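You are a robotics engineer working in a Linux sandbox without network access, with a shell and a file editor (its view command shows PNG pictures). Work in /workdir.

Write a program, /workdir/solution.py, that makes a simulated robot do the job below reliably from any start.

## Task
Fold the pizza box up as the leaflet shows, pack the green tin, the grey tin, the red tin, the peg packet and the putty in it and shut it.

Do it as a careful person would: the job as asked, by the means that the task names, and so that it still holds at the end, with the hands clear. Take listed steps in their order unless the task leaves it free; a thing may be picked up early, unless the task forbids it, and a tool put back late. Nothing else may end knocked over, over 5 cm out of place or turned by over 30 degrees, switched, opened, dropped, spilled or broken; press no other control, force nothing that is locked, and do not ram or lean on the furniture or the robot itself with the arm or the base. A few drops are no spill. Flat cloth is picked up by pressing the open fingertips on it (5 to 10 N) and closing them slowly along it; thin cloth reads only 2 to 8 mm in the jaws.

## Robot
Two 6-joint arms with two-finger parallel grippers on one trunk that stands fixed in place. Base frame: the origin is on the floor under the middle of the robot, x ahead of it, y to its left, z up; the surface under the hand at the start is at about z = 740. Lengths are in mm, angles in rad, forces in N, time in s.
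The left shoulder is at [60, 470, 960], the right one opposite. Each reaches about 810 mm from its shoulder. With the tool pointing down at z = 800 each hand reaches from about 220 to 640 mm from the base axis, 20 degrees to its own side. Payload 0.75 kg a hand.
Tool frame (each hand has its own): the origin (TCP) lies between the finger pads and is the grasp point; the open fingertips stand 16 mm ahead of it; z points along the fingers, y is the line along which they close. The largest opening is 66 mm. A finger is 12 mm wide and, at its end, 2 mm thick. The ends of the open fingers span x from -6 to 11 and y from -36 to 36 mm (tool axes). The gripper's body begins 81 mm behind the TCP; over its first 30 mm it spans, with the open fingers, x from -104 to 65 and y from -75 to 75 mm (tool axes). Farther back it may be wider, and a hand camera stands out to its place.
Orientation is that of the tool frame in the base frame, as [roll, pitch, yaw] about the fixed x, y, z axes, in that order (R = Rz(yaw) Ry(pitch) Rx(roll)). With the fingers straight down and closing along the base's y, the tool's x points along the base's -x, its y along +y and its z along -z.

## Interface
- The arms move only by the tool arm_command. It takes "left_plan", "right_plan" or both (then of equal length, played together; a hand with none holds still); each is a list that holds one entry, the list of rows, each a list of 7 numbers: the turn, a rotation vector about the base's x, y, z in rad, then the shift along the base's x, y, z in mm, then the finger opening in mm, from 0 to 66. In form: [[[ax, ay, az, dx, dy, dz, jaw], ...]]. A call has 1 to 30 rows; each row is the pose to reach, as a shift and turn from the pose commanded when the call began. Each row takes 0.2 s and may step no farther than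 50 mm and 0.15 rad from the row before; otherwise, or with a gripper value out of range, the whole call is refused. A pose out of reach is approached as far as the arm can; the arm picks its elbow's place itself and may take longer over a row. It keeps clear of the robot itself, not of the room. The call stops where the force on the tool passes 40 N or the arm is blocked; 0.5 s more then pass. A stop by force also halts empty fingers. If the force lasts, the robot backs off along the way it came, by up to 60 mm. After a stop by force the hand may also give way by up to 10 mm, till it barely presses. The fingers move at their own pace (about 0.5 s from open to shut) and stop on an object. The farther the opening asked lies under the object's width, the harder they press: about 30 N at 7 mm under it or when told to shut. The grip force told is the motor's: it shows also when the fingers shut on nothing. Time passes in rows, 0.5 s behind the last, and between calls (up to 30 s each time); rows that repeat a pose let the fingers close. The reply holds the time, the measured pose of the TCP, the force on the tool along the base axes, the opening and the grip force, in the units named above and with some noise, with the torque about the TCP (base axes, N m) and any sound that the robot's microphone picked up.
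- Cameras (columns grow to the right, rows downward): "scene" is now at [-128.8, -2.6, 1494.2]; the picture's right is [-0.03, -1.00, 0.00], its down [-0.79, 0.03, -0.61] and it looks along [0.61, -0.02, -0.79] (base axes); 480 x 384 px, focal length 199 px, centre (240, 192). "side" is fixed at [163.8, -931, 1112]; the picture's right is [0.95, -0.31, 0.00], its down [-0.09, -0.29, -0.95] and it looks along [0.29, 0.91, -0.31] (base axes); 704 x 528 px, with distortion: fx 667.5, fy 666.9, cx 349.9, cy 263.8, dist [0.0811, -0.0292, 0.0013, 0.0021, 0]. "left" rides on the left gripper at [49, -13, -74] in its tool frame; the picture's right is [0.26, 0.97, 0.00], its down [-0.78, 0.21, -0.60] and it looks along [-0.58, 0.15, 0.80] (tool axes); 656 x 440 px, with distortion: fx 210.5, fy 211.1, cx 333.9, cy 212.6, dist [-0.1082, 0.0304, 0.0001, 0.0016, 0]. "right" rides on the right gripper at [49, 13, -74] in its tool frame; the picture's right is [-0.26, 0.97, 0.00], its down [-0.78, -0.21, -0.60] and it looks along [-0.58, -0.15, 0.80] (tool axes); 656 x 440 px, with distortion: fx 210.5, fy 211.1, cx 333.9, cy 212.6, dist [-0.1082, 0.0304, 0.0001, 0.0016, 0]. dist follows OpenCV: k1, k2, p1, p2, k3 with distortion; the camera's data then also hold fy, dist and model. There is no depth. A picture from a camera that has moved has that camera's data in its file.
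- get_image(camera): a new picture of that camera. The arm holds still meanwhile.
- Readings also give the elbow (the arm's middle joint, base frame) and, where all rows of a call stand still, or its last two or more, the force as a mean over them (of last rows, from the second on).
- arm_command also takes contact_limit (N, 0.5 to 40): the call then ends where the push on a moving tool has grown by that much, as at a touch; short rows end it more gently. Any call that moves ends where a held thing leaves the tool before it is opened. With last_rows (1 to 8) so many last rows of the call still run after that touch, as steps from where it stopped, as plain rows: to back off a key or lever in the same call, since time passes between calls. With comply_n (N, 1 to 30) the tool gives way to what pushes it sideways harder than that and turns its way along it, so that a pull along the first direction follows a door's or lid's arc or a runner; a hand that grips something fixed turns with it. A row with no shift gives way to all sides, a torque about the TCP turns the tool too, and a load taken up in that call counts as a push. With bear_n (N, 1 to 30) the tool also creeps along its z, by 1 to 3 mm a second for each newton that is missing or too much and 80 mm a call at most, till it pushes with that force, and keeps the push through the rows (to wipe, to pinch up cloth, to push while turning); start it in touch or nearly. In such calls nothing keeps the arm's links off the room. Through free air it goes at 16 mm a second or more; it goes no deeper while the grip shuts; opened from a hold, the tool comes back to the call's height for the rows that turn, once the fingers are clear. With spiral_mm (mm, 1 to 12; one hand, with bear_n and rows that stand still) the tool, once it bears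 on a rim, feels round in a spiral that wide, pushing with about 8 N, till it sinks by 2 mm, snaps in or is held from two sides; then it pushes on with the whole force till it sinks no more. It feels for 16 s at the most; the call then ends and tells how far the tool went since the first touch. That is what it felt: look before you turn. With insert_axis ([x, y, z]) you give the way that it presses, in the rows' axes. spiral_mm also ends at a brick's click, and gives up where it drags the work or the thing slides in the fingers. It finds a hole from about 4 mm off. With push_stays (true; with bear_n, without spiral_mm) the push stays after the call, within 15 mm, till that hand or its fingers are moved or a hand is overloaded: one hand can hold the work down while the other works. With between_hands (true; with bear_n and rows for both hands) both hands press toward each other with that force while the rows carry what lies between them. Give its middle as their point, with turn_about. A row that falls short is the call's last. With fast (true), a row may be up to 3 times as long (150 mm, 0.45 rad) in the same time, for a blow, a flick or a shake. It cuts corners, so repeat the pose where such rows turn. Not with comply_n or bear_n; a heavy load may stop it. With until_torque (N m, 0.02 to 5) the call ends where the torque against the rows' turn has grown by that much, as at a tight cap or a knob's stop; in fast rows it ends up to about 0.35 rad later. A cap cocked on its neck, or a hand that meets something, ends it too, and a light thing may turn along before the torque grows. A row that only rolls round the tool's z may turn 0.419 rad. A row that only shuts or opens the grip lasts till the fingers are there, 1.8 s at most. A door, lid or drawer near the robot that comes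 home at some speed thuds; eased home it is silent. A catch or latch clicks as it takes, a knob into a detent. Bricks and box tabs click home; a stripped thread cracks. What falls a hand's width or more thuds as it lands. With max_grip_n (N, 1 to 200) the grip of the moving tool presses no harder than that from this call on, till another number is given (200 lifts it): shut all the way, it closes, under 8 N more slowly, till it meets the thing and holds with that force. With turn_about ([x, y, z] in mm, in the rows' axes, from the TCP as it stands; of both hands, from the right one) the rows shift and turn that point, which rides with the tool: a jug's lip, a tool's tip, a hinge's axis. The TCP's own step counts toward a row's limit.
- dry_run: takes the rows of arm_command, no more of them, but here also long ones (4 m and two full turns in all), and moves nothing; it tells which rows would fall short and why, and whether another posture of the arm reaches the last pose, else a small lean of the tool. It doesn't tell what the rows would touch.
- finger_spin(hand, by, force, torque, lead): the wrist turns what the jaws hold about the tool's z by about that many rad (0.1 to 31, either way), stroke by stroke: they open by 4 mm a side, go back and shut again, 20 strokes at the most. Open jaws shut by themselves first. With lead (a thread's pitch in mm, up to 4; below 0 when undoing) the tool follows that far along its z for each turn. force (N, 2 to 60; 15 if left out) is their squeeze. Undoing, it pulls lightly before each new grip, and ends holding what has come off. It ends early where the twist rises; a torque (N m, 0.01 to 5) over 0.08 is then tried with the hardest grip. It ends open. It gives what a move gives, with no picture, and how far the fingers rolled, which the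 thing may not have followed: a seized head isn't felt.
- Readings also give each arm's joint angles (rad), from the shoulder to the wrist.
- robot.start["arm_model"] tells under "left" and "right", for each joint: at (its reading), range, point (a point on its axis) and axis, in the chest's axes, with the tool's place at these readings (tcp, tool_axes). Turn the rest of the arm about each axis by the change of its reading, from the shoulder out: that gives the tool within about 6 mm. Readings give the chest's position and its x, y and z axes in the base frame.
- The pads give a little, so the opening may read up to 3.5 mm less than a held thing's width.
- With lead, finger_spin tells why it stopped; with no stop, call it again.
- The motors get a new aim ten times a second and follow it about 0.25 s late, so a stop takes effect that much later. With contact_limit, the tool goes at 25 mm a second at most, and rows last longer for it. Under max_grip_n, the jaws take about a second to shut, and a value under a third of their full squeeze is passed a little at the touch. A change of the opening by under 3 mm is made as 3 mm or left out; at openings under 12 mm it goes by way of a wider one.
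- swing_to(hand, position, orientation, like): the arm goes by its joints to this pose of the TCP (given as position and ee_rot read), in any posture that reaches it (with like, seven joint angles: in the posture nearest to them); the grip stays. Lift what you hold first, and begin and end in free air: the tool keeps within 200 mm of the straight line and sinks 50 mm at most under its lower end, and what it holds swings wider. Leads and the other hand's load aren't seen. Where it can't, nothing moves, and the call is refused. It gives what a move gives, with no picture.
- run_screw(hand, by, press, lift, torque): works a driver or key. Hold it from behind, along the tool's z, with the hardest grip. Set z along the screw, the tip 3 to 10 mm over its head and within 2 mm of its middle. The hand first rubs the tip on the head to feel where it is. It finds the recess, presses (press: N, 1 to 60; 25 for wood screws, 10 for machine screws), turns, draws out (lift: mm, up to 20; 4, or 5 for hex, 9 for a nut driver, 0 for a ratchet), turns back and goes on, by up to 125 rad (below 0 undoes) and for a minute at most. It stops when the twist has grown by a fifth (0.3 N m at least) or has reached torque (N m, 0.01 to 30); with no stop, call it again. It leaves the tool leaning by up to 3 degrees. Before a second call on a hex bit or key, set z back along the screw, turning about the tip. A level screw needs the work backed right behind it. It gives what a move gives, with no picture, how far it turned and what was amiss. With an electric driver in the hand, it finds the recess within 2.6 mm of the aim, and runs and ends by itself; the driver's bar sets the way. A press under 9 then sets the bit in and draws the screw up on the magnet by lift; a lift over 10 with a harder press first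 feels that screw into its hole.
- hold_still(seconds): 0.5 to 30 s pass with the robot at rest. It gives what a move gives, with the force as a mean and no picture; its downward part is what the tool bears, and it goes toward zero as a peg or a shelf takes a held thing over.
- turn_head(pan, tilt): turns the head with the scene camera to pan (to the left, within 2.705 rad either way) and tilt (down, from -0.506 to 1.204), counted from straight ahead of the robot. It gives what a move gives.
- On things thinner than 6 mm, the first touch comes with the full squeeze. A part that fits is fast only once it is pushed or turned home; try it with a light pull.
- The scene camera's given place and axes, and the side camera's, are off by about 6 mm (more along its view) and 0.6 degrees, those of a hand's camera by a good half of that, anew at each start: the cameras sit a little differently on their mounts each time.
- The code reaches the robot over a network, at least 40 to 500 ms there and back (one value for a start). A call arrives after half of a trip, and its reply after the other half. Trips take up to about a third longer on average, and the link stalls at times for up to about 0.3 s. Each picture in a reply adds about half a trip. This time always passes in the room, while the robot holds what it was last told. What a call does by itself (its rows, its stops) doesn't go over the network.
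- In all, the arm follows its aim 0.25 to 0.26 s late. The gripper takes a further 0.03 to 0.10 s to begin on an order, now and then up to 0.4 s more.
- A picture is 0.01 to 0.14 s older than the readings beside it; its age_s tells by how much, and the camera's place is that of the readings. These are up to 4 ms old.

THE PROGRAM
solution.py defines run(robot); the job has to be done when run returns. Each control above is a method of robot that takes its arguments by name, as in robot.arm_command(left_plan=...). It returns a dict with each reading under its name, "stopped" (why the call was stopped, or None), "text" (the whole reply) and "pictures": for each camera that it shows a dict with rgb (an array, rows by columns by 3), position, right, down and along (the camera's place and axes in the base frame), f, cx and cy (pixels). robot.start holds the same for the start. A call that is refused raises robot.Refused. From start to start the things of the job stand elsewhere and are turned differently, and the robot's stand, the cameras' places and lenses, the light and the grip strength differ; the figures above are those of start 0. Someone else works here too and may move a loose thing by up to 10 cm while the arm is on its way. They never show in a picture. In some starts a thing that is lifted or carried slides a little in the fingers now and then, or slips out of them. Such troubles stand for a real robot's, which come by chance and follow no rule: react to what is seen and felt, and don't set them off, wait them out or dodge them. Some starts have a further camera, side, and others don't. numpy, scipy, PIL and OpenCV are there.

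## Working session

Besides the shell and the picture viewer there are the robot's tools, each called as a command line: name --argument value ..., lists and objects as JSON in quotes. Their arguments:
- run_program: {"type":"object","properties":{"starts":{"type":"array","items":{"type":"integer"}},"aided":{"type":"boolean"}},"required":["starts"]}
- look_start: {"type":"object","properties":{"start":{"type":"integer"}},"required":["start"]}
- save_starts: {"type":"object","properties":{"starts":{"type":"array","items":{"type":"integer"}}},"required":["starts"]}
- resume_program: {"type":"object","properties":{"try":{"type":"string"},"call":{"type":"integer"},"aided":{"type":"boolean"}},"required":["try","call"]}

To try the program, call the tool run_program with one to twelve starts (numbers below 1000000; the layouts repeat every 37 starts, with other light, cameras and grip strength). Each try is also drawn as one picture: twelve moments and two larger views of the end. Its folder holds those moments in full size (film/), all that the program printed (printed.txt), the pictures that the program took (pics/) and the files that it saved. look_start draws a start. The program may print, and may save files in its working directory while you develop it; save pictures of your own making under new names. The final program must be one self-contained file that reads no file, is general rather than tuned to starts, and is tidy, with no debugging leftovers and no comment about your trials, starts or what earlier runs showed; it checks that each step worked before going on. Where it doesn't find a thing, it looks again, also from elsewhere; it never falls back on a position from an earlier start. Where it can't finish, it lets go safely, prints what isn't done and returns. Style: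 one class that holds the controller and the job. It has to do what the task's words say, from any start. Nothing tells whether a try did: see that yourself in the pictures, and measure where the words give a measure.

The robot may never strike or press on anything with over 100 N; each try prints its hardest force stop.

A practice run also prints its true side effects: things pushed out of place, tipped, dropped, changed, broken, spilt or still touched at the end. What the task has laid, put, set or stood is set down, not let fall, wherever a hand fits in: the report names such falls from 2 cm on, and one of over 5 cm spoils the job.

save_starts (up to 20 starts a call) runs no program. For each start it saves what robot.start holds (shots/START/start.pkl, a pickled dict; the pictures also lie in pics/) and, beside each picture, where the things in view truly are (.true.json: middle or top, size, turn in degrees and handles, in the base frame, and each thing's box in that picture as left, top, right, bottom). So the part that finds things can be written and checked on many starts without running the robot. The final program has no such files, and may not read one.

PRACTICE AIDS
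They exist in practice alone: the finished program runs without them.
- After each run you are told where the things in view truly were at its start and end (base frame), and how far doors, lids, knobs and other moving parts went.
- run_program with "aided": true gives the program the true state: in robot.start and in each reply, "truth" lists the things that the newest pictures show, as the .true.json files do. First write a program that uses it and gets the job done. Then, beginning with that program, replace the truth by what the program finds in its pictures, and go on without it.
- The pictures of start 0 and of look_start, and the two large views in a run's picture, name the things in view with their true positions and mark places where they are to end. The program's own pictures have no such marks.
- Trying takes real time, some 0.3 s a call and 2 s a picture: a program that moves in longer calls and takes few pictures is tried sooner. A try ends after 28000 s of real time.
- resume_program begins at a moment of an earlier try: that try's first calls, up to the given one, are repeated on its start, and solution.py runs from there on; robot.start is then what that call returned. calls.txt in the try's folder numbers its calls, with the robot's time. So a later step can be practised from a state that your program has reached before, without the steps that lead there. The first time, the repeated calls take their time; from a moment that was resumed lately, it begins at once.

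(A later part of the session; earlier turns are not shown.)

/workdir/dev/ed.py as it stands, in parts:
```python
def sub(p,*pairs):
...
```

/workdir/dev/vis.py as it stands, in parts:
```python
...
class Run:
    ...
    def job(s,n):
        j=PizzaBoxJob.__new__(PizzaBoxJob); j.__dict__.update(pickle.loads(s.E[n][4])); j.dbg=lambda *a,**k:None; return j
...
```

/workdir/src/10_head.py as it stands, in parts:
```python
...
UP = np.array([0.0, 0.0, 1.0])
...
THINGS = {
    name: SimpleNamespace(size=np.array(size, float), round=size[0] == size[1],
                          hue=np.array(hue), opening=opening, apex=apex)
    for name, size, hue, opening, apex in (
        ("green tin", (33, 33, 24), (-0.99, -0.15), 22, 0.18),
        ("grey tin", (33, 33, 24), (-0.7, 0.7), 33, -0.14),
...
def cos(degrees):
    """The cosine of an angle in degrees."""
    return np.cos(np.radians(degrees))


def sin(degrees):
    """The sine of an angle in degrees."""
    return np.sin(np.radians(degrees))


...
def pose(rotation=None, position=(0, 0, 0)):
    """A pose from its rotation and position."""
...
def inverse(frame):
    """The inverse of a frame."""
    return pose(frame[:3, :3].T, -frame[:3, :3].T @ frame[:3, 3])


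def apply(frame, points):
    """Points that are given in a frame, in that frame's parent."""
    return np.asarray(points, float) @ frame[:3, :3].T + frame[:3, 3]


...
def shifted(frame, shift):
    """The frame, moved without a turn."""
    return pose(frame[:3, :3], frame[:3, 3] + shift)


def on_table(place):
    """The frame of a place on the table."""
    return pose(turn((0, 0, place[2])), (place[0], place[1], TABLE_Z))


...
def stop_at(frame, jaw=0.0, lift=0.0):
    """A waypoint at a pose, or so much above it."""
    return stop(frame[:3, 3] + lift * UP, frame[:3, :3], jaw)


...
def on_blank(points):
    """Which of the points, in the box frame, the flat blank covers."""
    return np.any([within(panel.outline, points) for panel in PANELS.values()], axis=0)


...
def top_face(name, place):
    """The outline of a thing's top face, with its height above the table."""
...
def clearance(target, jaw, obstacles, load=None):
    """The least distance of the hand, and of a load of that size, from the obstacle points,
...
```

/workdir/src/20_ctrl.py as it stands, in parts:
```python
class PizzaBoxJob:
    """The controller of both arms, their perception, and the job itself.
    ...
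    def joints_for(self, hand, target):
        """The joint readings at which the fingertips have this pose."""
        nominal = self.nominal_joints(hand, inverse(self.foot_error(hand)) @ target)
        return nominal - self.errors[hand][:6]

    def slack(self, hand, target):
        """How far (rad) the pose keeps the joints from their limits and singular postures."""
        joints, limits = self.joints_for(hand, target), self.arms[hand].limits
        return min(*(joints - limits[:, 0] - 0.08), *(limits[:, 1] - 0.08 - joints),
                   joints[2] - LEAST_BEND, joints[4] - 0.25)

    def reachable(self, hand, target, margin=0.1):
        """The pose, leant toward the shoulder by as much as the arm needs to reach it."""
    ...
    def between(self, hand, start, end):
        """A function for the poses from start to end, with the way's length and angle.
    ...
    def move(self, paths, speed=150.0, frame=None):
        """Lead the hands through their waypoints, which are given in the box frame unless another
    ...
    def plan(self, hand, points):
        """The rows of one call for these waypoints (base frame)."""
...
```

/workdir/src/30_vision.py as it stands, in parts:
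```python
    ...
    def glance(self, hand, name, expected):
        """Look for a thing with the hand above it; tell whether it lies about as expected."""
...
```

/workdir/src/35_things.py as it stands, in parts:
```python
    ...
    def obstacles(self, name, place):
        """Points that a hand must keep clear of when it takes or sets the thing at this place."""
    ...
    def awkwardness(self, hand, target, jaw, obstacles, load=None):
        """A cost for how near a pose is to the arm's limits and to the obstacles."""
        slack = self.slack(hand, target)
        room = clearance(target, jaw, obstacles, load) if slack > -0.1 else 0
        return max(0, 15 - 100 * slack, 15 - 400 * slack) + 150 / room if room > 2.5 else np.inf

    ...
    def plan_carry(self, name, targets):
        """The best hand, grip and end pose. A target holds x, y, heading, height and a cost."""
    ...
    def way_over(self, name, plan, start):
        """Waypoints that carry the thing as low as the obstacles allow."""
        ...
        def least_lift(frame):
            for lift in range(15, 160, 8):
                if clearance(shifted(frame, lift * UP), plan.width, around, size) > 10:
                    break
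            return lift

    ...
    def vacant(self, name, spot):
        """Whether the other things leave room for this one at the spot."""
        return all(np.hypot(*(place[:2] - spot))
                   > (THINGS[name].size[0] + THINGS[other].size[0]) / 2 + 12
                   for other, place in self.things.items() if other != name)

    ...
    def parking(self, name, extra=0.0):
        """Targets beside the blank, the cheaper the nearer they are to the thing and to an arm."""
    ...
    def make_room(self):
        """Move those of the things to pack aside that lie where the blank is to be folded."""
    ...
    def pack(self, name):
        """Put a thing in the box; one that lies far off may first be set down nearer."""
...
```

View /workdir/tmp/a.png

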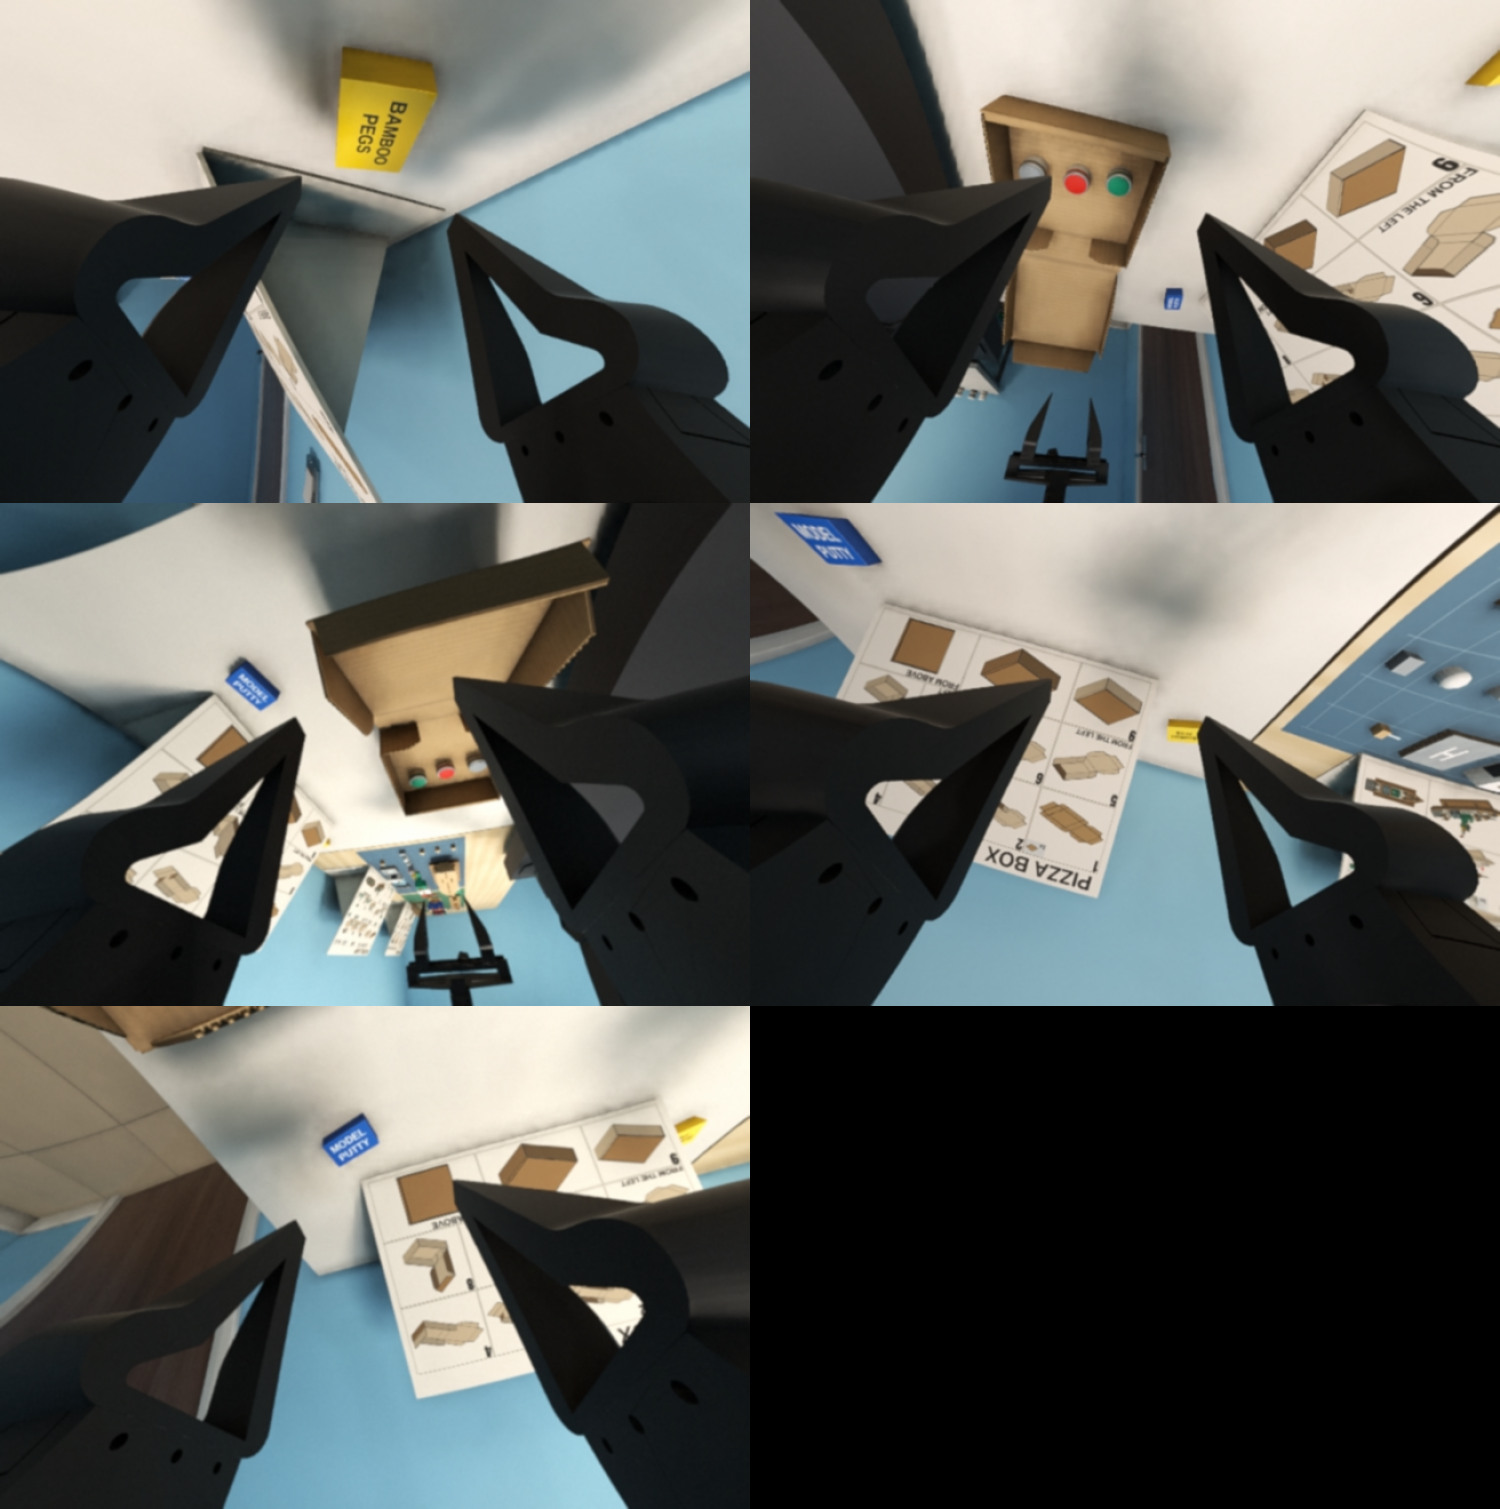

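View /workdir/runs/082_start108/film.png

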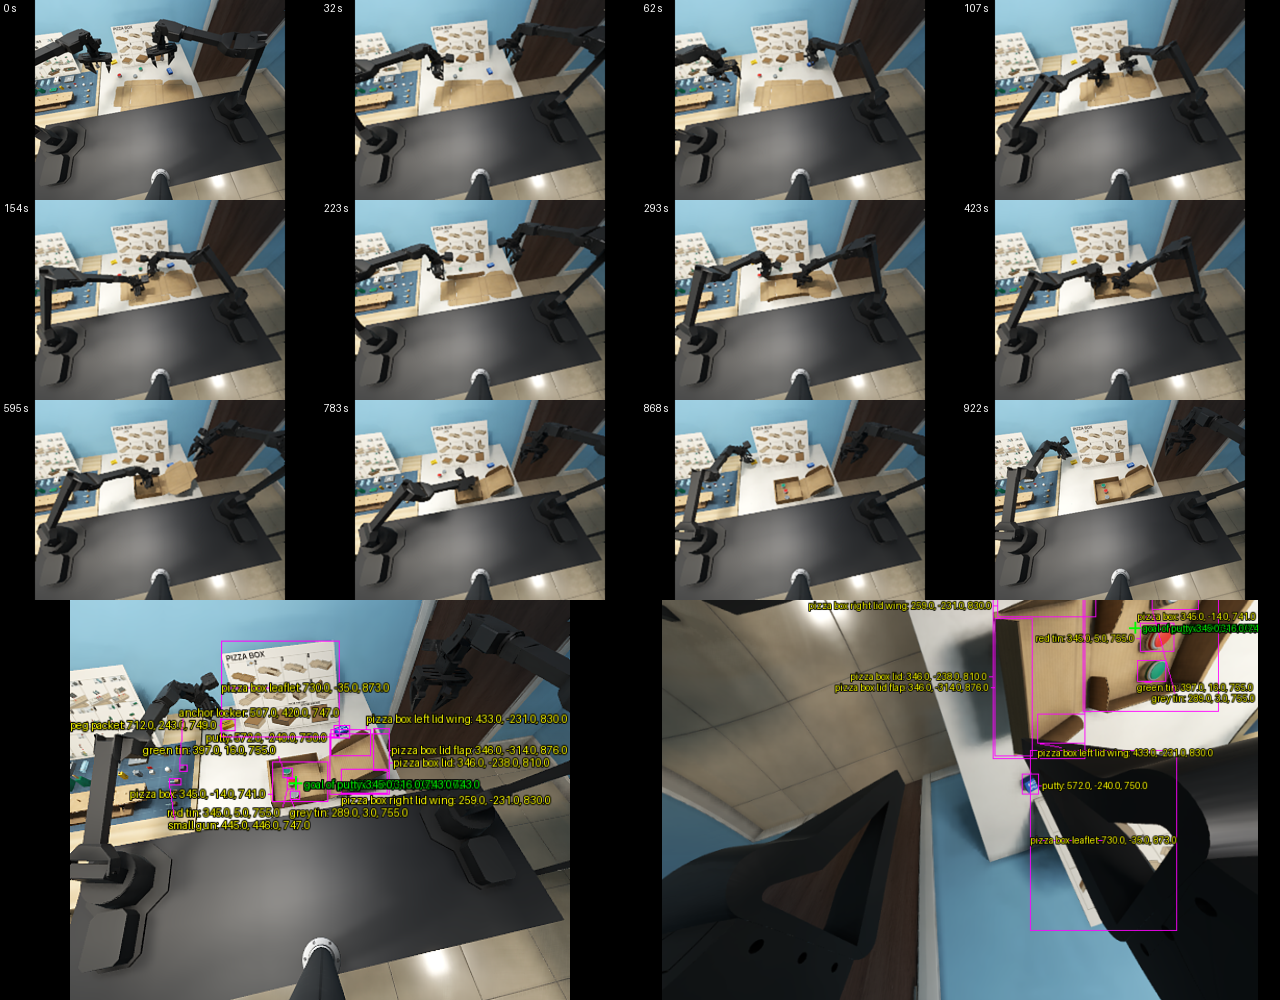

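```bash
cd /workdir && ./py <<'E'
from vis import *
import json
seen={}
for d in sorted(glob.glob('shots/*'),key=lambda d:int(d.split('/')[-1])):
    K={}
    for f in glob.glob(d+'/pics/*.true.json')+glob.glob(d+'/*.true.json'):
        J=json.load(open(f))
        L=J if isinstance(J,list) else J.get('things') or list(J.values())[0]
        for t in L: K[t['name']]=t
    n=int(d.split('/')[-1])
    if n%37 in seen: continue
    seen[n%37]=1
    l=K.get('pizza box leaflet')
    print(n,l and (l['centre'],l['size'],l['yaw']),' '.join(f"{k[:3]}{tuple(int(v) for v in K[k]['centre'][:2])}" for k in THINGS if k in K))
print(sorted(seen))
E
```

```text
0 None gre(560, 147) gre(652, 121) red(567, -24) peg(599, -389) put(553, -154)
1 None gre(674, 145) gre(573, 90) red(562, -20) peg(550, -162) put(532, -234)
2 None gre(562, 15) gre(579, 99) red(635, 72) peg(601, -87) put(592, -183)
3 None gre(546, 63) gre(630, 233) red(460, 296) peg(526, -8) put(527, -203)
4 None gre(514, 68) gre(646, 242) red(486, 257) peg(548, 182) put(513, -231)
5 None gre(491, 86) gre(627, 190) red(566, -123) peg(510, 6) put(506, -205)
6 None gre(472, -10) gre(556, 36) red(474, 190) peg(482, -193) put(564, -38)
7 None gre(472, 126) gre(440, 195) red(584, 170) peg(549, 28) put(557, -185)
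8 None gre(512, 142) gre(590, 99) red(550, 37) peg(568, -86) put(561, -206)
9 None gre(512, 183) gre(507, -121) red(677, 233) peg(526, -18) put(495, -277)
10 None gre(652, 214) gre(592, 51) red(582, -50) peg(588, -257) put(493, -308)
11 None gre(499, 35) gre(699, 255) red(552, 81) peg(603, 234) put(473, -82)
12 None gre(675, 161) gre(534, 82) red(569, 171) peg(525, -112) put(499, -227)
13 None gre(621, 206) gre(487, 29) red(533, -41) peg(551, -118) put(557, -326)
14 None gre(574, 114) gre(693, 249) red(511, -119) peg(537, -22) put(579, -140)
15 None gre(527, 163) gre(509, 220) red(484, 302) peg(575, -122) put(514, -259)
16 None gre(596, 126) gre(570, -59) red(450, 110) peg(562, -138) put(554, 9)
17 None gre(574, 63) gre(562, -160) red(600, 165) peg(591, -55) put(576, -321)
18 None gre(562, 50) gre(532, 220) red(496, 105) peg(554, -25) put(571, -157)
19 None gre(530, 88) gre(610, 200) red(539, 17) peg(563, -156) put(535, -39)
[0, 1, 2, 3, 4, 5, 6, 7, 8, 9, 10, 11, 12, 13, 14, 15, 16, 17, 18, 19]
```

```bash
cd /workdir && ./py <<'E'
from vis import *
seen={}
for d in sorted(glob.glob('runs/*_start*'))[::-1]:
    n=int(d.split('start')[-1])
    if n in seen or not os.path.exists(d+'/log.pkl'): continue
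    try: L=pickle.load(open(d+'/log.pkl','rb'))
    except Exception as e: continue
    for e in L:
        try: tr=e[3].get('truth') or []
        except Exception: tr=[]
        l=[t for t in tr if t['name']=='pizza box leaflet']
        if l: seen[n]=(l[0]['centre'],l[0].get('size'),l[0].get('yaw')); break
for n in sorted(seen,key=lambda n:(n%37,n)): print(n%37,n,seen[n])
E
ls runs/081_start34; head -c 1500 runs/081_start34/printed.txt
```

```text
0 0 ([769.0, -173.0, 873.0], [420.0, 193.0, 265.0], -87.0)
0 37 ([769.0, -173.0, 873.0], [420.0, 193.0, 265.0], -87.0)
1 1 ([725.0, -131.0, 873.0], [420.0, 193.0, 265.0], -89.0)
1 38 ([725.0, -131.0, 873.0], [420.0, 193.0, 265.0], -89.0)
1 75 ([725.0, -131.0, 873.0], [420.0, 193.0, 265.0], -89.0)
1 112 ([725.0, -131.0, 873.0], [420.0, 193.0, 265.0], -89.0)
2 2 ([774.0, -75.0, 873.0], [420.0, 193.0, 265.0], -90.0)
2 76 ([774.0, -75.0, 873.0], [420.0, 193.0, 265.0], -90.0)
3 3 ([707.0, -27.0, 873.0], [420.0, 193.0, 265.0], -92.0)
3 40 ([707.0, -27.0, 873.0], [420.0, 193.0, 265.0], -92.0)
3 77 ([707.0, -27.0, 873.0], [420.0, 193.0, 265.0], -92.0)
4 4 ([719.0, -61.0, 873.0], [420.0, 193.0, 265.0], -86.0)
4 41 ([719.0, -61.0, 873.0], [420.0, 193.0, 265.0], -86.0)
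5 5 ([724.0, -75.0, 873.0], [420.0, 193.0, 265.0], -90.0)
5 42 ([724.0, -75.0, 873.0], [420.0, 193.0, 265.0], -90.0)
6 6 ([725.0, -117.0, 873.0], [420.0, 193.0, 265.0], -89.0)
6 80 ([725.0, -117.0, 873.0], [420.0, 193.0, 265.0], -89.0)
7 7 ([706.0, -123.0, 873.0], [420.0, 193.0, 265.0], -89.0)
7 44 ([706.0, -123.0, 873.0], [420.0, 193.0, 265.0], -89.0)
8 8 ([724.0, -125.0, 873.0], [420.0, 193.0, 265.0], -90.0)
8 82 ([724.0, -125.0, 873.0], [420.0, 193.0, 265.0], -90.0)
9 9 ([717.0, -109.0, 873.0], [420.0, 193.0, 265.0], -91.0)
9 46 ([717.0, -109.0, 873.0], [420.0, 193.0, 265.0], -91.0)
10 10 ([766.0, -81.0, 873.0], [420.0, 193.0, 265.0], -88.0)
10 84 ([766.0, -80.0, 873.0], [420.0, 193.0, 265.0], -88.0)
11 11 ([724.0, -25.0, 873.0], [420.0, 193.0, 265.0], -90.0)
11 48 ([724.0, -25.0, 873.0], [420.0, 193.0, 265.0], -90.0)
11 85 ([724.0, -25.0, 873.0], [420.0, 193.0, 265.0], -90.0)
12 12 ([701.0, -179.0, 873.0], [420.0, 193.0, 265.0], -88.0)
12 86 ([701.0, -179.0, 873.0], [420.0, 193.0, 265.0], -88.0)
13 13 ([731.0, -138.0, 873.0], [420.0, 193.0, 265.0], -90.0)
13 87 ([731.0, -138.0, 873.0], [420.0, 193.0, 265.0], -90.0)
14 14 ([724.0, -25.0, 873.0], [420.0, 193.0, 265.0], -90.0)
15 15 ([724.0, -25.0, 873.0], [420.0, 193.0, 265.0], -90.0)
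15 89 ([724.0, -25.0, 873.0], [420.0, 193.0, 265.0], -90.0)
16 16 ([742.0, -236.0, 873.0], [420.0, 193.0, 265.0], -95.0)
16 53 ([742.0, -236.0, 873.0], [420.0, 193.0, 265.0], -95.0)
17 17 ([730.0, -116.0, 873.0], [420.0, 193.0, 265.0], -91.0)
18 18 ([719.0, -72.0, 873.0], [420.0, 193.0, 265.0], -89.0)
19 19 ([719.0, -148.0, 873.0], [420.0, 193.0, 265.0], -94.0)
19 93 ([719.0, -147.0, 873.0], [420.0, 193.0, 265.0], -93.0)
22 22 ([716.0, -123.0, 873.0], [420.0, 193.0, 265.0], -86.0)
29 29 ([715.0, -128.0, 873.0], [420.0, 193.0, 265.0], -91.0)
33 33 ([752.0, -150.0, 873.0], [420.0, 193.0, 265.0], -89.0)
34 34 ([730.0, -35.0, 873.0], [420.0, 193.0, 265.0], -90.0)
34 71 ([730.0, -35.0, 873.0], [420.0, 193.0, 265.0], -90.0)
34 108 ([730.0, -35.0, 873.0], [420.0, 193.0, 265.0], -90.0)
calls.txt
film
film.png
pics
printed.txt
solution.py
Trouble with the near side: stopped in row 8 (left hand): the force on the tool passed its limit at 40 N (the readings are from after the stop); the commanded pose is now the measured one
Trouble with packing the peg packet: the fingers missed the peg packet
Trouble with packing the peg packet: the peg packet isn't where it seemed to be
Trouble with shutting the lid: stopped in row 2 (right hand): the force on the tool passed its limit at 40 N (the readings are from after the stop); the commanded pose is now the measured one
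Trouble with shutting the lid: stopped in row 2 (right hand): the force on the tool passed its limit at 40 N (the readings are from after the stop); the commanded pose is now the measured one
Trouble with shutting the lid: stopped in row 2 (right hand): the force on the tool passed its limit at 42 N (the readings are from after the stop); the commanded pose is now the measured one
Trouble with shutting the lid: stopped in row 18 (right hand): the force on the tool passed its limit at 44 N (the readings are from after the stop); the commanded pose is now the measured one
Trouble with shutting the lid: stopped in row 4 (right hand): the force on the tool passed its limit at 43 N (the readings are from after the stop); the commanded pose is now the measured one
Trouble with shutting the lid: stopped in row 4 (right hand): the force on the tool passed its limit at 41 N (the readings are from after the stop); the commanded pose is now the measured one
Trouble 
```

```bash
cd /workdir && grep -n "CHECKPOINT\|plan \|missed\|took\|Trouble" runs/082_start33/out.txt | head -20; ./py <<'E'
from vis import *
import time
R=Run('082_start33')
for n in (34,35,36,37,38,39,40): print(n,R.E[n][1])
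j=R.job(36)
print(j.things,j.place)
name='peg packet'
t=time.time(); plan=j.plan_carry(name,j.parking(name)); print(time.time()-t,plan)
start=on_table(j.things[name])@plan.hold
t=time.time(); way=j.way_over(name,plan,start); print(time.time()-t)
np.set_printoptions(precision=2,suppress=True)
for w in way: print(w.pose[:3,3],j.joints_for(plan.hand,w.pose),round(j.slack(plan.hand,w.pose),2))
print(j.arms['left'].limits)
E
```

```text
4:CHECKPOINT 0 call 31 t 54.2 real 60
11:[34] plan peg packet [594.  -33.   -0.5] left lean 50 w 36.0 to [574.  200.    5.2] cost 131 |
13:[38] took L [184.   67.9   7.8] e[ 0.9 -0.2 -0.7] g35 f[-6  8  5] |
14:Trouble with laying the blank out: a pose is out of reach
21:[49] plan peg packet [591.5 -36.5  -0.6] left lean 50 w 36.0 to [574.  200.    5.2] cost 125 |
23:[53] took L [185.2  67.8   8.9] e[1.3 1.5 0.3] g35 f[-4  6  4] |
41:CHECKPOINT 1 call 80 t 172.3 real 194
48:CHECKPOINT 2 call 100 t 242.1 real 272
55:Trouble with the near side: stopped in row 2 (left hand): the force on the tool passed its limit at 40 N (the readings are from after the stop); the commanded pose is now the measured one
60:CHECKPOINT 3 call 136 t 360.8 real 401
65:CHECKPOINT 4 call 148 t 403.9 real 455
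70:CHECKPOINT 5 call 161 t 451.5 real 510
89:CHECKPOINT 6 call 189 t 523.8 real 616
92:CHECKPOINT 7 call 194 t 540.4 real 637
97:CHECKPOINT 8 call 209 t 586.9 real 690
102:CHECKPOINT 9 call 225 t 638.1 real 746
115:CHECKPOINT 10 call 251 t 705.5 real 821
120:CHECKPOINT 11 call 267 t 765.8 real 887
125:CHECKPOINT 12 call 282 t 819.5 real 964
130:CHECKPOINT 13 call 296 t 864.4 real 1019
34 get_image
35 arm_command
36 get_image
37 arm_command
38 arm_command
39 arm_command
40 arm_command
{'green tin': array([624. , 252.5,   0. ]), 'grey tin': array([657.8, 110. ,   0. ]), 'red tin': array([576.5, 127.5,   0. ]), 'peg packet': array([594. , -33. ,  -0.5]), 'putty': array([ 599.4, -263.2,    1.3])} [397.9 -44.5  -0.3]
0.22666454315185547 namespace(cost=np.float64(131.41664987589039), hand='left', hold=array([[-0.6,  0. ,  0.8,  2.3],
       [ 0. ,  1. ,  0. ,  0. ],
       [-0.8,  0. , -0.6,  8.6],
       [ 0. ,  0. ,  0. ,  1. ]]), width=np.float64(36.0), end=array([[ -0.3,   0.9,   0.4, 575.1],
       [  0.6,   0.5,  -0.7, 198. ],
       [ -0.8,   0. ,  -0.6, 747.6],
       [  0. ,   0. ,   0. ,   1. ]]), place=array([574. , 200. ,   5.2]))
0.0055484771728515625
[596.04 -34.06 763.56] [ 0.84  1.16  0.83 -0.74  0.38  0.95] -0.02
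[594.43 -16.21 763.48] [ 0.81  1.09  0.98 -0.77  0.29  0.95] 0.04
[592.82   1.64 763.41] [ 0.78  1.03  1.1  -0.78  0.2   0.92] -0.05
[591.22  19.49 771.33] [ 0.74  0.96  1.21 -0.7   0.13  0.79] -0.12
[589.61  37.35 771.25] [ 0.71  0.92  1.3  -0.5   0.05  0.54] -0.2
[588.    55.2  787.18] [ 0.67  0.85  1.38  0.31  0.04 -0.32] -0.21
[586.4   73.05 803.1 ] [ 0.63  0.78  1.45  0.9   0.08 -0.97] -0.17
[584.79  90.9  803.02] [ 0.58  0.75  1.5   1.28  0.12 -1.4 ] -0.13
[583.18 108.75 802.94] [ 0.54  0.73  1.55  1.44  0.18 -1.62] -0.07
[581.58 126.6  802.87] [ 0.49  0.71  1.6   1.5   0.25 -1.74] 0.0
[579.97 144.45 802.79] [ 0.45  0.7   1.63  1.52  0.32 -1.82] 0.07
[578.36 162.31 802.71] [ 0.4   0.68  1.66  1.51  0.38 -1.88] 0.13
[576.76 180.16 778.64] [ 0.35  0.73  1.67  1.59  0.45 -2.04] 0.2
[575.15 198.01 762.56] [ 0.3   0.77  1.68  1.6   0.51 -2.13] 0.26
[[-3.05  3.05]
 [-1.82  1.22]
 [ 0.03  3.11]
 [-3.05  3.05]
 [-1.83  2.2 ]
 [-3.05  3.05]]
```

save_starts --starts '[20,21,22,23,24,25,26,27,28,29,30,31,32,33,34,35,36]'

```text
shots/20: start.pkl, pics/000_scene.true.json, pics/000_right.true.json, pics/000_left.true.json, pics/000_side.true.json
shots/21: start.pkl, pics/000_scene.true.json, pics/000_right.true.json, pics/000_left.true.json, pics/000_side.true.json
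shots/22: start.pkl, pics/000_scene.true.json, pics/000_right.true.json, pics/000_left.true.json, pics/000_side.true.json
shots/23: start.pkl, pics/000_scene.true.json, pics/000_right.true.json, pics/000_left.true.json, pics/000_side.true.json
shots/24: start.pkl, pics/000_scene.true.json, pics/000_right.true.json, pics/000_left.true.json, pics/000_side.true.json
shots/25: start.pkl, pics/000_scene.true.json, pics/000_right.true.json, pics/000_left.true.json, pics/000_side.true.json
shots/26: start.pkl, pics/000_scene.true.json, pics/000_right.true.json, pics/000_left.true.json, pics/000_side.true.json
shots/27: start.pkl, pics/000_scene.true.json, pics/000_right.true.json, pics/000_left.true.json, pics/000_side.true.json
shots/28: start.pkl, pics/000_scene.true.json, pics/000_right.true.json, pics/000_left.true.json, pics/000_side.true.json
shots/29: start.pkl, pics/000_scene.true.json, pics/000_right.true.json, pics/000_left.true.json, pics/000_side.true.json
shots/30: start.pkl, pics/000_scene.true.json, pics/000_right.true.json, pics/000_left.true.json, pics/000_side.true.json
shots/31: start.pkl, pics/000_scene.true.json, pics/000_right.true.json, pics/000_left.true.json, pics/000_side.true.json
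shots/32: start.pkl, pics/000_scene.true.json, pics/000_right.true.json, pics/000_left.true.json, pics/000_side.true.json
shots/33: start.pkl, pics/000_scene.true.json, pics/000_right.true.json, pics/000_left.true.json, pics/000_side.true.json
shots/34: start.pkl, pics/000_scene.true.json, pics/000_right.true.json, pics/000_left.true.json, pics/000_side.true.json
shots/35: start.pkl, pics/000_scene.true.json, pics/000_right.true.json, pics/000_left.true.json, pics/000_side.true.json
shots/36: start.pkl, pics/000_scene.true.json, pics/000_right.true.json, pics/000_left.true.json, pics/000_side.true.json
```

```bash
cd /workdir && ls shots/34 shots/34/pics; python3 - <<'E'
import json,glob
for f in glob.glob('/workdir/shots/34/pics/*.true.json'):
    J=json.load(open(f)); print(f,type(J), [t['name'] for t in (J if isinstance(J,list) else list(J.values())[0])][:40])
E
```

```text
shots/34:
pics
start.pkl

shots/34/pics:
000_left.json
000_left.png
000_left.true.json
000_right.json
000_right.png
000_right.true.json
000_scene.json
000_scene.png
000_scene.true.json
000_side.json
000_side.png
000_side.true.jsonTraceback (most recent call last):
  File "<stdin>", line 3, in <module>
TypeError: 'float' object is not iterable
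```

```bash
cd /workdir && ./py <<'E'
from vis import *
import json
out={}
for n in range(37):
    K={}
    for f in glob.glob(f'shots/{n}/pics/*.true.json'):
        J=json.load(open(f))
        for t in J['things']: K[t['name']]=t
    if n==34: print(J.keys(),list(K))
    out[n]=K
    b=K['pizza box']
    print(n,'box',b['centre'][:2],b['yaw'],' '.join(f"{k[:4]}{tuple(int(v) for v in K[k]['centre'][:2])}" for k in THINGS if k in K), [k for k in K if 'leaflet' in k])
pickle.dump(out,open('tmp/layouts.pkl','wb'))
E
grep -n "_tomine" -A10 dev/devkit.py | head -30
```

```text
0 box [353.0, -59.0] -172.0 gree(560, 147) grey(652, 121) red (567, -24) peg (599, -389) putt(553, -154) []
1 box [308.0, 9.0] 180.0 gree(674, 145) grey(573, 90) red (562, -20) peg (550, -162) putt(532, -234) []
2 box [361.0, -26.0] -178.0 gree(562, 15) grey(579, 99) red (635, 72) peg (601, -87) putt(592, -183) []
3 box [341.0, 61.0] 157.0 gree(546, 63) grey(630, 233) red (460, 296) peg (526, -8) putt(527, -203) []
4 box [295.0, 18.0] 172.0 gree(514, 68) grey(646, 242) red (486, 257) peg (548, 182) putt(513, -231) []
5 box [297.0, -53.0] 179.0 gree(491, 86) grey(627, 190) red (566, -123) peg (510, 6) putt(506, -205) []
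6 box [298.0, -21.0] 171.0 gree(472, -10) grey(556, 36) red (474, 190) peg (482, -193) putt(564, -38) []
7 box [335.0, -114.0] -164.0 gree(472, 126) grey(440, 195) red (584, 170) peg (549, 28) putt(557, -185) []
8 box [307.0, -32.0] -175.0 gree(512, 142) grey(590, 99) red (550, 37) peg (568, -86) putt(561, -206) []
9 box [310.0, 101.0] -175.0 gree(512, 183) grey(507, -121) red (677, 233) peg (526, -18) putt(495, -277) []
10 box [341.0, -76.0] 166.0 gree(652, 214) grey(592, 51) red (582, -50) peg (588, -257) putt(493, -308) []
11 box [328.0, 127.0] 165.0 gree(499, 35) grey(699, 255) red (552, 81) peg (603, 234) putt(473, -82) []
12 box [299.0, -45.0] 148.0 gree(675, 161) grey(534, 82) red (569, 171) peg (525, -112) putt(499, -227) []
13 box [297.0, 11.0] -175.0 gree(621, 206) grey(487, 29) red (533, -41) peg (551, -118) putt(557, -326) []
14 box [378.0, 170.0] 163.0 gree(574, 114) grey(693, 249) red (511, -119) peg (537, -22) putt(579, -140) []
15 box [337.0, -9.0] 168.0 gree(527, 163) grey(509, 220) red (484, 302) peg (575, -122) putt(514, -259) []
16 box [343.0, -145.0] -174.0 gree(596, 126) grey(570, -59) red (450, 110) peg (562, -138) putt(554, 9) []
17 box [358.0, -39.0] -179.0 gree(574, 63) grey(562, -160) red (600, 165) peg (591, -55) putt(576, -321) []
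18 box [298.0, 91.0] -159.0 gree(562, 50) grey(532, 220) red (496, 105) peg (554, -25) putt(571, -157) []
19 box [336.0, 38.0] -180.0 gree(530, 88) grey(610, 200) red (539, 17) peg (563, -156) putt(535, -39) []
20 box [295.0, 35.0] 154.0 gree(431, 299) grey(553, 208) red (529, -210) peg (559, 44) putt(539, -118) []
21 box [297.0, -12.0] 155.0 gree(547, 21) grey(473, 202) red (542, 115) peg (554, -109) putt(506, -202) []
22 box [335.0, -100.0] -173.0 gree(518, 144) grey(559, 205) red (516, 22) peg (542, -56) putt(540, -193) []
23 box [318.0, 109.0] 171.0 gree(565, 303) grey(547, 117) red (512, 8) peg (556, -74) putt(483, -237) []
24 box [372.0, -203.0] 152.0 gree(615, -152) grey(564, 63) red (594, -35) peg (589, 143) putt(602, -327) []
25 box [304.0, -4.0] -164.0 gree(485, 65) grey(440, 197) red (525, -50) peg (540, -137) putt(549, -236) []
26 box [337.0, 101.0] 163.0 gree(563, 148) grey(541, -15) red (573, 296) peg (531, -172) putt(505, -88) []
27 box [370.0, -53.0] 156.0 gree(564, 119) grey(637, 106) red (546, 225) peg (616, -70) putt(582, -195) []
28 box [346.0, 41.0] 177.0 gree(547, 24) grey(591, 222) red (552, -46) peg (567, -105) putt(520, -237) []
29 box [347.0, -82.0] -170.0 gree(540, 122) grey(576, 189) red (570, 61) peg (572, -143) putt(567, -277) []
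30 box [335.0, -8.0] 171.0 gree(444, 297) grey(537, 207) red (571, -89) peg (549, 73) putt(489, -269) []
31 box [308.0, -106.0] 149.0 gree(502, 151) grey(554, 88) red (574, 33) peg (521, -137) putt(512, 1) []
32 box [344.0, -15.0] 144.0 gree(510, 226) grey(572, 192) red (495, 290) peg (576, -88) putt(522, -190) []
33 box [393.0, -44.0] 161.0 gree(619, 254) grey(655, 112) red (572, 129) peg (587, -34) putt(594, -262) []
dict_keys(['time_s', 'things']) ['pizza box', 'green tin', 'pizza box inside', 'grey tin', 'red tin', 'peg packet', 'putty', 'pizza box back wall', 'pizza box left back ear', 'pizza box lid', 'pizza box left lid wing', 'pizza box right back ear', 'pizza box left side', 'pizza box inner wall', 'pizza box right lid wing', 'pizza box wall top']
34 box [326.0, 31.0] 171.0 gree(575, 19) grey(509, 70) red (541, 195) peg (713, 243) putt(507, -216) []
35 box [320.0, -121.0] 160.0 gree(557, -10) grey(381, 196) red (488, 186) peg (519, -166) putt(528, -261) []
36 box [318.0, 94.0] 174.0 gree(541, 211) grey(468, 278) red (598, 226) peg (548, -58) putt(526, -173) []
74:def _tomine(s,p):
75-    F=s.__dict__.get('_fix',np.eye(4))@on_table(p); return np.array([F[0,3],F[1,3],np.arctan2(F[1,0],F[0,0])])
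76-def _calibrate(s,views):
77-    r=PizzaBoxJob.calibrate(s,views)
78-    if s.robot.known: s._fix=s.box()@inverse(on_table(_true_place(s))); print('frame offset',(s.place-_true_place(s))*(1,1,57.3))
79-    return r
80-def _fit_box(s,views,moved):
81-    if not s.robot.known: 
82-        q=PizzaBoxJob.fit_box(s,views,moved); print(f'[{s.robot.n}] fit {q:.2f}',s.place*(1,1,57.3),' '.join('%s=%.0f'%(SH[n],a) for n,a in s.angles.items() if a)); return q
83-    before=(s.place.copy(),dict(s.angles)); q=PizzaBoxJob.fit_box(s,views,moved)
84:    tp=_tomine(s,_true_place(s)); ta=tangles(list(s.robot.known.values())); fresh=tangles([t for t in s.robot.known.values() if t['n']>=s.robot.n-2])
85-    s.robot.fits.append(dict(n=s.robot.n,before=before,moved=moved,place=tp,angles=ta,fresh=fresh,errors=pickle.loads(pickle.dumps(s.errors))))
86-    e=(s.place-tp)*(1,1,57.3); bad={n:a for n,a in fresh.items() if abs(a-s.angles[n])>2.5}
87-    print(f'[{s.robot.n}] fit {q:.2f}',s.place*(1,1,57.3),'err',e,' '.join('%s=%.0f(%.0f)'%(SH[n],s.angles[n],a) for n,a in fresh.items() if n in bad or n in moved))
88-    if CHEAT:
89-        if np.abs(e).max()>3: s.place=tp; print('  CHEAT place')
90-        s.angles.update({n:a for n,a in bad.items() if abs(a-s.angles[n])>4}); q=1
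91-    return q
92-CHEAT=False
93-Dev.calibrate=_calibrate; Dev.fit_box=_fit_box; del Dev.locate
94-def _dbg(s,tag,*hands,pics=(),thing=None):
--
96:        t=s.robot.known[thing]; p=_tomine(s,[*t['centre'][:2],np.radians(t['yaw'])]); e=(s.things[thing]-p)*(1,1,57.3); e[2]=0 if THINGS[thing].round else (e[2]+90)%180-90
97-        tag+=f" err {e} z {t['centre'][2]:.0f} tilt {t['tilt']}"
98-    s.say(tag,*hands,pics=pics)
99-Dev.dbg=_dbg
100-def job(j,first=0,last=99,tries=2,cheat=False):
101-    global CHEAT; CHEAT=cheat
102-    for k,(title,step) in enumerate(j.steps()):
103-        if first<=k<=last:
```

```bash
cd /workdir && cp -r src tmp/src_v3 && ./py <<'E'
from ed import sub
sub('10',("LEAFLET_X, LEAFLET_SLOPE = 610.0, 0.5  # the hands stay this side of where the leaflet leans",
"LEAFLET_X, LEAFLET_Y, LEAFLET_SLOPE = 605.0, -130.0, 0.5  # the leaflet leans somewhere behind this"))
sub('35',(("    def obstacles(self, name, place):","        stand = np.linspace("),
'''    def obstacles(self, name, place):
        """Points that a hand must keep clear of when it takes or sets the thing at this place.
        Where the place lies far back, the leaflet may stand behind it or beside it."""
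        rim = self.rim()[::2]
        share, y, height = np.mgrid[0:1:5j, -480:420:20, 0:320:20].reshape(3, -1)
        beside = np.abs(y - LEAFLET_Y) < abs(place[1] - LEAFLET_Y) - 45
        foot = LEAFLET_X + max(0, place[0] + 35 - LEAFLET_X) * (1 - share * beside)
        leaflet = np.unique(np.c_[foot + LEAFLET_SLOPE * height, y, TABLE_Z + height], axis=0)
'''),
('''            if cost < best.cost:
                cost += 2 * abs(self.joints_for(hand, end)[5] - roll)
            if cost < best.cost:
                best = SimpleNamespace(cost=cost, hand=hand, hold=hold, width=width, end=end,
                                       place=np.array(place))
''','''            if cost < best.cost:
                plan = SimpleNamespace(hand=hand, hold=hold, width=width, end=end, place=place)
                way = self.way_over(name, plan, self.things[name])
                plan.cost = cost + 2 * abs(self.joints_for(hand, end)[5] - roll) + 200 * way.tight
                best = min(best, plan, key=lambda choice: choice.cost)
'''),
(("    def way_over(self, name, plan, start):","        def least_lift(frame):"),
'''    def way_over(self, name, plan, place):
        """Waypoints that carry the thing from this place, as low as the obstacles allow,
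        and whether one of them is too near an obstacle or the arm's limits."""
        around, size = self.obstacles(name, place), THINGS[name].size

'''),
('''        poses = list(map(self.between(plan.hand, start, plan.end)[0], np.linspace(0, 1, 14)))
        lifts = list(map(least_lift, poses))
        return [stop_at(frame, 0, min(max(lifts[:k + 2]), max(lifts[max(k - 1, 0):])))
                for k, frame in enumerate(poses)]
''','''        line = self.between(plan.hand, on_table(place) @ plan.hold, plan.end)[0]
        poses = list(map(line, np.linspace(0, 1, 14)))
        lifts = list(map(least_lift, poses))
        stops = [stop_at(frame, 0, min(max(lifts[:k + 2]), max(lifts[max(k - 1, 0):])))
                 for k, frame in enumerate(poses)]
        costs = [self.awkwardness(plan.hand, point.pose, plan.width, around) for point in stops]
        return SimpleNamespace(stops=stops, tight=np.inf in costs)
'''),
('''        hand, start = plan.hand, on_table(self.things.pop(name)) @ plan.hold
''','''        hand, start = plan.hand, on_table(self.things[name]) @ plan.hold
        way = self.way_over(name, plan, self.things.pop(name))
'''),
("self.move({hand: self.way_over(name, plan, start)}, 110, BASE)","self.move({hand: way.stops}, 110, BASE)"),
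("self.glance(hand, name, plan.place)","self.glance(hand, name, np.array(plan.place))"))
E
grep -n "LEAFLET_X" src/*.py; sed -n 1,20p src/35_things.py; sed -n 1,25p dev/devkit.py
```

```text
src/10_head.py:95:LEAFLET_X, LEAFLET_Y, LEAFLET_SLOPE = 605.0, -130.0, 0.5  # the leaflet leans somewhere behind this
src/30_vision.py:182:        grid = plan_grid((STAND_X, -420), (LEAFLET_X, 240), 3.0)
src/35_things.py:8:        foot = LEAFLET_X + max(0, place[0] + 35 - LEAFLET_X) * (1 - share * beside)
    # ------------------------------------------------------------ carrying things
    def obstacles(self, name, place):
        """Points that a hand must keep clear of when it takes or sets the thing at this place.
        Where the place lies far back, the leaflet may stand behind it or beside it."""
        rim = self.rim()[::2]
        share, y, height = np.mgrid[0:1:5j, -480:420:20, 0:320:20].reshape(3, -1)
        beside = np.abs(y - LEAFLET_Y) < abs(place[1] - LEAFLET_Y) - 45
        foot = LEAFLET_X + max(0, place[0] + 35 - LEAFLET_X) * (1 - share * beside)
        leaflet = np.unique(np.c_[foot + LEAFLET_SLOPE * height, y, TABLE_Z + height], axis=0)
        stand = np.linspace((STAND_X, -300, STAND_Z), (STAND_X, 300, STAND_Z), 31)
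        others = [top_face(other, self.things[other]) + TABLE_Z * UP
                  for other in self.things if other != name]
        return np.vstack([apply(self.box(), rim[rim[:, 2] > 10]), leaflet, stand, *others])

    def awkwardness(self, hand, target, jaw, obstacles, load=None):
        """A cost for how near a pose is to the arm's limits and to the obstacles."""
        slack = self.slack(hand, target)
        room = clearance(target, jaw, obstacles, load) if slack > -0.1 else 0
        return max(0, 15 - 100 * slack, 15 - 400 * slack) + 150 / room if room > 2.5 else np.inf

"""dev harness: builds the program from src/, adds logging + checkpoints."""
import glob, pickle, os, time, json, sys, traceback
SRC=''.join(open(f).read() for f in sorted(glob.glob(os.environ.get('SRCDIR','/workdir/src')+'/*.py')))
for _q in filter(None,os.environ.get('SUB','').split(';;')): _a,_b=_q.split('=>'); assert _a in SRC; SRC=SRC.replace(_a,_b)
_p=f'/tmp/built_{os.getpid()}.py'; open(_p,'w').write(SRC)
exec(compile(SRC,_p,'exec')); Setback=globals().get('Setback',RuntimeError)
np.set_printoptions(suppress=True,linewidth=200,precision=1)
TN={'front wall':'front','wall top':'top','inner wall':'inner','back wall':'back','lid':'lid','lid flap':'flap'}
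for a,b in(('left','far'),('right','near')):
    TN.update({a+' side':b+' side',a+' front ear':b+' front ear',a+' back ear':b+' back ear',a+' lid wing':b+' wing'})
SH={n:''.join(w[0] for w in n.split()).upper() if ' ' in n else n for n in PANELS}
def tangles(truth): return {TN[t['name'][10:]]:t['now'] for t in truth or [] if t['name'][10:] in TN and 'now' in t}
def tstr(truth):
    b=[t for t in truth or [] if t['name']=='pizza box']
    s='box %.0f %.0f %.0f y%.0f t%s '%(*b[0]['centre'],(b[0]['yaw'])%360-180,b[0]['tilt']) if b else ''
    return s+' '.join('%s=%.*f'%(SH[n],abs(a)<10,a) for n,a in sorted(tangles(truth).items()) if abs(a)>=.3)
class Spy:
    def __init__(s,robot,n=0): s._r=robot; s.Refused=robot.Refused; s.start=robot.start; s.n=n; s.log=[]; s.truth=robot.start.get('truth'); s.job=None; s.fits=[]; s.known={t['name']:dict(t,n=n) for t in s.truth or []}
    def __getattr__(s,name):
        def f(**kw):
            s.n+=1; r=getattr(s._r,name)(**kw); s.truth=r.get('truth'); s.known.update({t['name']:dict(t,n=s.n) for t in s.truth or []})
            s.log.append((s.n,name,kw,{k:v for k,v in r.items() if k!='pictures'},s.job.state() if s.job else None))
            if r.get('stopped'): print('  !! call',s.n,'stopped:',r['stopped'])
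            for k in r:
                if not k.startswith(('left','right','chest','head','stop')) and k not in('stopped','text','time','truth','pictures','taken'): print('  ** call',s.n,k,r[k])
```

```bash
cd /workdir && sed -i 's/= 605.0, -130.0/= 610.0, -130.0/' src/10_head.py && cat > dev/plansim.py <<'E'
from vis import *
import sys,time
R=Run('082_start108'); J0=R.E[36][4]; J1=R.E[296][4]
LAY=pickle.load(open('/workdir/tmp/layouts.pkl','rb'))
LEAF={0:(769,-173,-87),1:(725,-131,-89),2:(774,-75,-90),3:(707,-27,-92),4:(719,-61,-86),5:(724,-75,-90),6:(725,-117,-89),7:(706,-123,-89),8:(724,-125,-90),9:(717,-109,-91),10:(766,-81,-88),11:(724,-25,-90),12:(701,-179,-88),13:(731,-138,-90),14:(724,-25,-90),15:(724,-25,-90),16:(742,-236,-95),17:(730,-116,-91),18:(719,-72,-89),19:(719,-148,-94),22:(716,-123,-86),29:(715,-128,-91),33:(752,-150,-89),34:(730,-35,-90)}
def leafpts(n):
    x,y,a=LEAF[n]; v,h=np.mgrid[-210:211:6,0:266:6].reshape(2,-1)
    return apply(on_table((x,y,np.radians(a+90))),np.c_[-96.5+0.51*h,v,h])
def onleaf(n,p,r):
    x,y,a=LEAF[n]; u,v,_=apply(inverse(on_table((x,y,np.radians(a+90)))),(*p[:2],0)); return abs(v)<210+r and u>-96.5-r
def mk(state):
    j=PizzaBoxJob.__new__(PizzaBoxJob); j.__dict__.update(pickle.loads(state)); j.dbg=lambda *a,**k:None; j.spoilt=[]; return j
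def sim(n,rng=None,verbose=True):
    K=LAY[n]; j=mk(J0); b=K['pizza box']; j.place=np.array([*b['centre'][:2],np.radians(b['yaw']%360-180)])
    j.things={k:np.array([*K[k]['centre'][:2],0 if THINGS[k].round else np.radians(K[k]['yaw'])]) for k in THINGS}
    out=[]; moved=set()
    def carry(name,targets):
        if rng is not None and name not in moved and n in LEAF:
            moved.add(name)
            for _ in range(30):
                a=rng.uniform(0,6.28); p=j.things[name]+np.r_[rng.uniform(45,80)*np.array([np.cos(a),np.sin(a)]),0]
                if not onleaf(n,p,32) and j.vacant(name,p[:2]) and p[1]<340 and p[0]<745 and not on_blank(apply(inverse(j.box()),top_face(name,p)*(1,1,0)-(10,0,0))).any(): j.things[name]=p; break
        p=j.things[name]
        try: plan=j.plan_carry(name,targets)
        except RuntimeError: out.append(f'!!NOHAND {name} {p}'); j.things[name]=np.array(min(targets,key=lambda t:t[4])[:3]); return
        start=on_table(p)@plan.hold
        try: w=j.way_over(name,plan,p); w=w.stops
        except Exception: w=j.way_over(name,plan,start)
        sl=min(j.slack(plan.hand,j.reachable(plan.hand,s.pose,-0.1)) for s in w)
        c=99
        if n in LEAF:
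            L=leafpts(n); c=min([clearance(shifted(start,h*UP),66 if h else plan.width+20,L) for h in(0,42,90)]+[clearance(s.pose,plan.width,L) for s in w]+[clearance(plan.end,plan.width+14,L)])
        if c<8 or sl<-0.1 or plan.cost>190: out.append(f'{name} {p} {plan.hand} lean {np.degrees(np.arccos(-plan.hold[2, 2])):.0f} cost {plan.cost:.0f} slack {sl:.2f} leaf {c:.0f}'+' !!'*bool(c<3 or sl<-.2))
        j.things[name]=np.array(plan.place)
    j.carry=carry; j.find=lambda *a:None; j.straighten=lambda *a:None
    try:
        j.make_room()
        k=mk(J1); j.place,j.angles=k.place,k.angles
        for name in THINGS: j.pack(name)
    except RuntimeError as e: out.append('!!ERR '+str(e))
    for o in out: print(n,o)
if __name__=='__main__':
    t=time.time()
    for seed in eval(sys.argv[1]):
        for n in range(37) if seed is None else LEAF: sim(n,None if seed is None else np.random.default_rng(seed*100+n))
    print(time.time()-t)
E
cat py; (SRCDIR=/workdir/tmp/src_v3 ./py dev/plansim.py "[None]" > tmp/old.txt 2>&1 &  ./py dev/plansim.py "[None]" > tmp/new.txt 2>&1; wait); cat tmp/old.txt; echo; cat tmp/new.txt
```

```text
#!/bin/bash
cd /workdir; rm -f tmp/a.png; PYTHONPATH=$PYTHONPATH:/workdir/dev exec python3 "$@"
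3 putty [ 527.  -203.     2.2] right lean 0 cost 32 slack 0.18 leaf 0 !!
3 grey tin [630. 233.   0.] left lean 15 cost 51 slack 0.19 leaf 1 !!
3 putty [ 574.  -235.     1.8] right lean 10 cost 48 slack 0.32 leaf 2 !!
7 putty [ 557.  -185.     0.7] right lean 5 cost 38 slack 0.21 leaf 6
7 peg packet [549.   28.    2.9] left lean 36 cost 139 slack 0.07 leaf 4
7 peg packet [574.   35.    1.6] left lean 27 cost 89 slack 0.03 leaf 4
11 grey tin [699. 255.   0.] left lean 30 cost 79 slack 0.12 leaf 5
12 putty [ 499.  -227.    -1.3] right lean 0 cost 32 slack 0.18 leaf 0 !!
12 peg packet [ 574.  -310.     4.7] right lean 10 cost 43 slack 0.43 leaf 7
12 putty [ 574. -235.    5.] right lean 10 cost 48 slack 0.32 leaf 4
14 grey tin [693. 249.   0.] left lean 30 cost 77 slack 0.13 leaf 0 !!
34 peg packet [713.  243.   -1.2] left lean 36 cost 125 slack -0.04 leaf 0 !!
112.47372579574585

3 putty [ 527.  -203.     2.2] right lean 0 cost 32 slack 0.18 leaf 0 !!
3 putty [ 574.  -235.     1.8] right lean 10 cost 48 slack 0.32 leaf 2 !!
7 putty [ 557.  -185.     0.7] right lean 5 cost 38 slack 0.21 leaf 6
7 peg packet [549.   28.    2.9] left lean 36 cost 139 slack 0.07 leaf 4
7 peg packet [574.   35.    1.6] left lean 27 cost 89 slack 0.03 leaf 4
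12 putty [ 499.  -227.    -1.3] right lean 0 cost 32 slack 0.18 leaf 0 !!
12 peg packet [ 574.  -310.     4.7] right lean 10 cost 43 slack 0.43 leaf 7
12 putty [ 574. -235.    5.] right lean 10 cost 48 slack 0.32 leaf 4
27 !!NOHAND peg packet [616.  -70.   -0.9]
141.13209915161133
```

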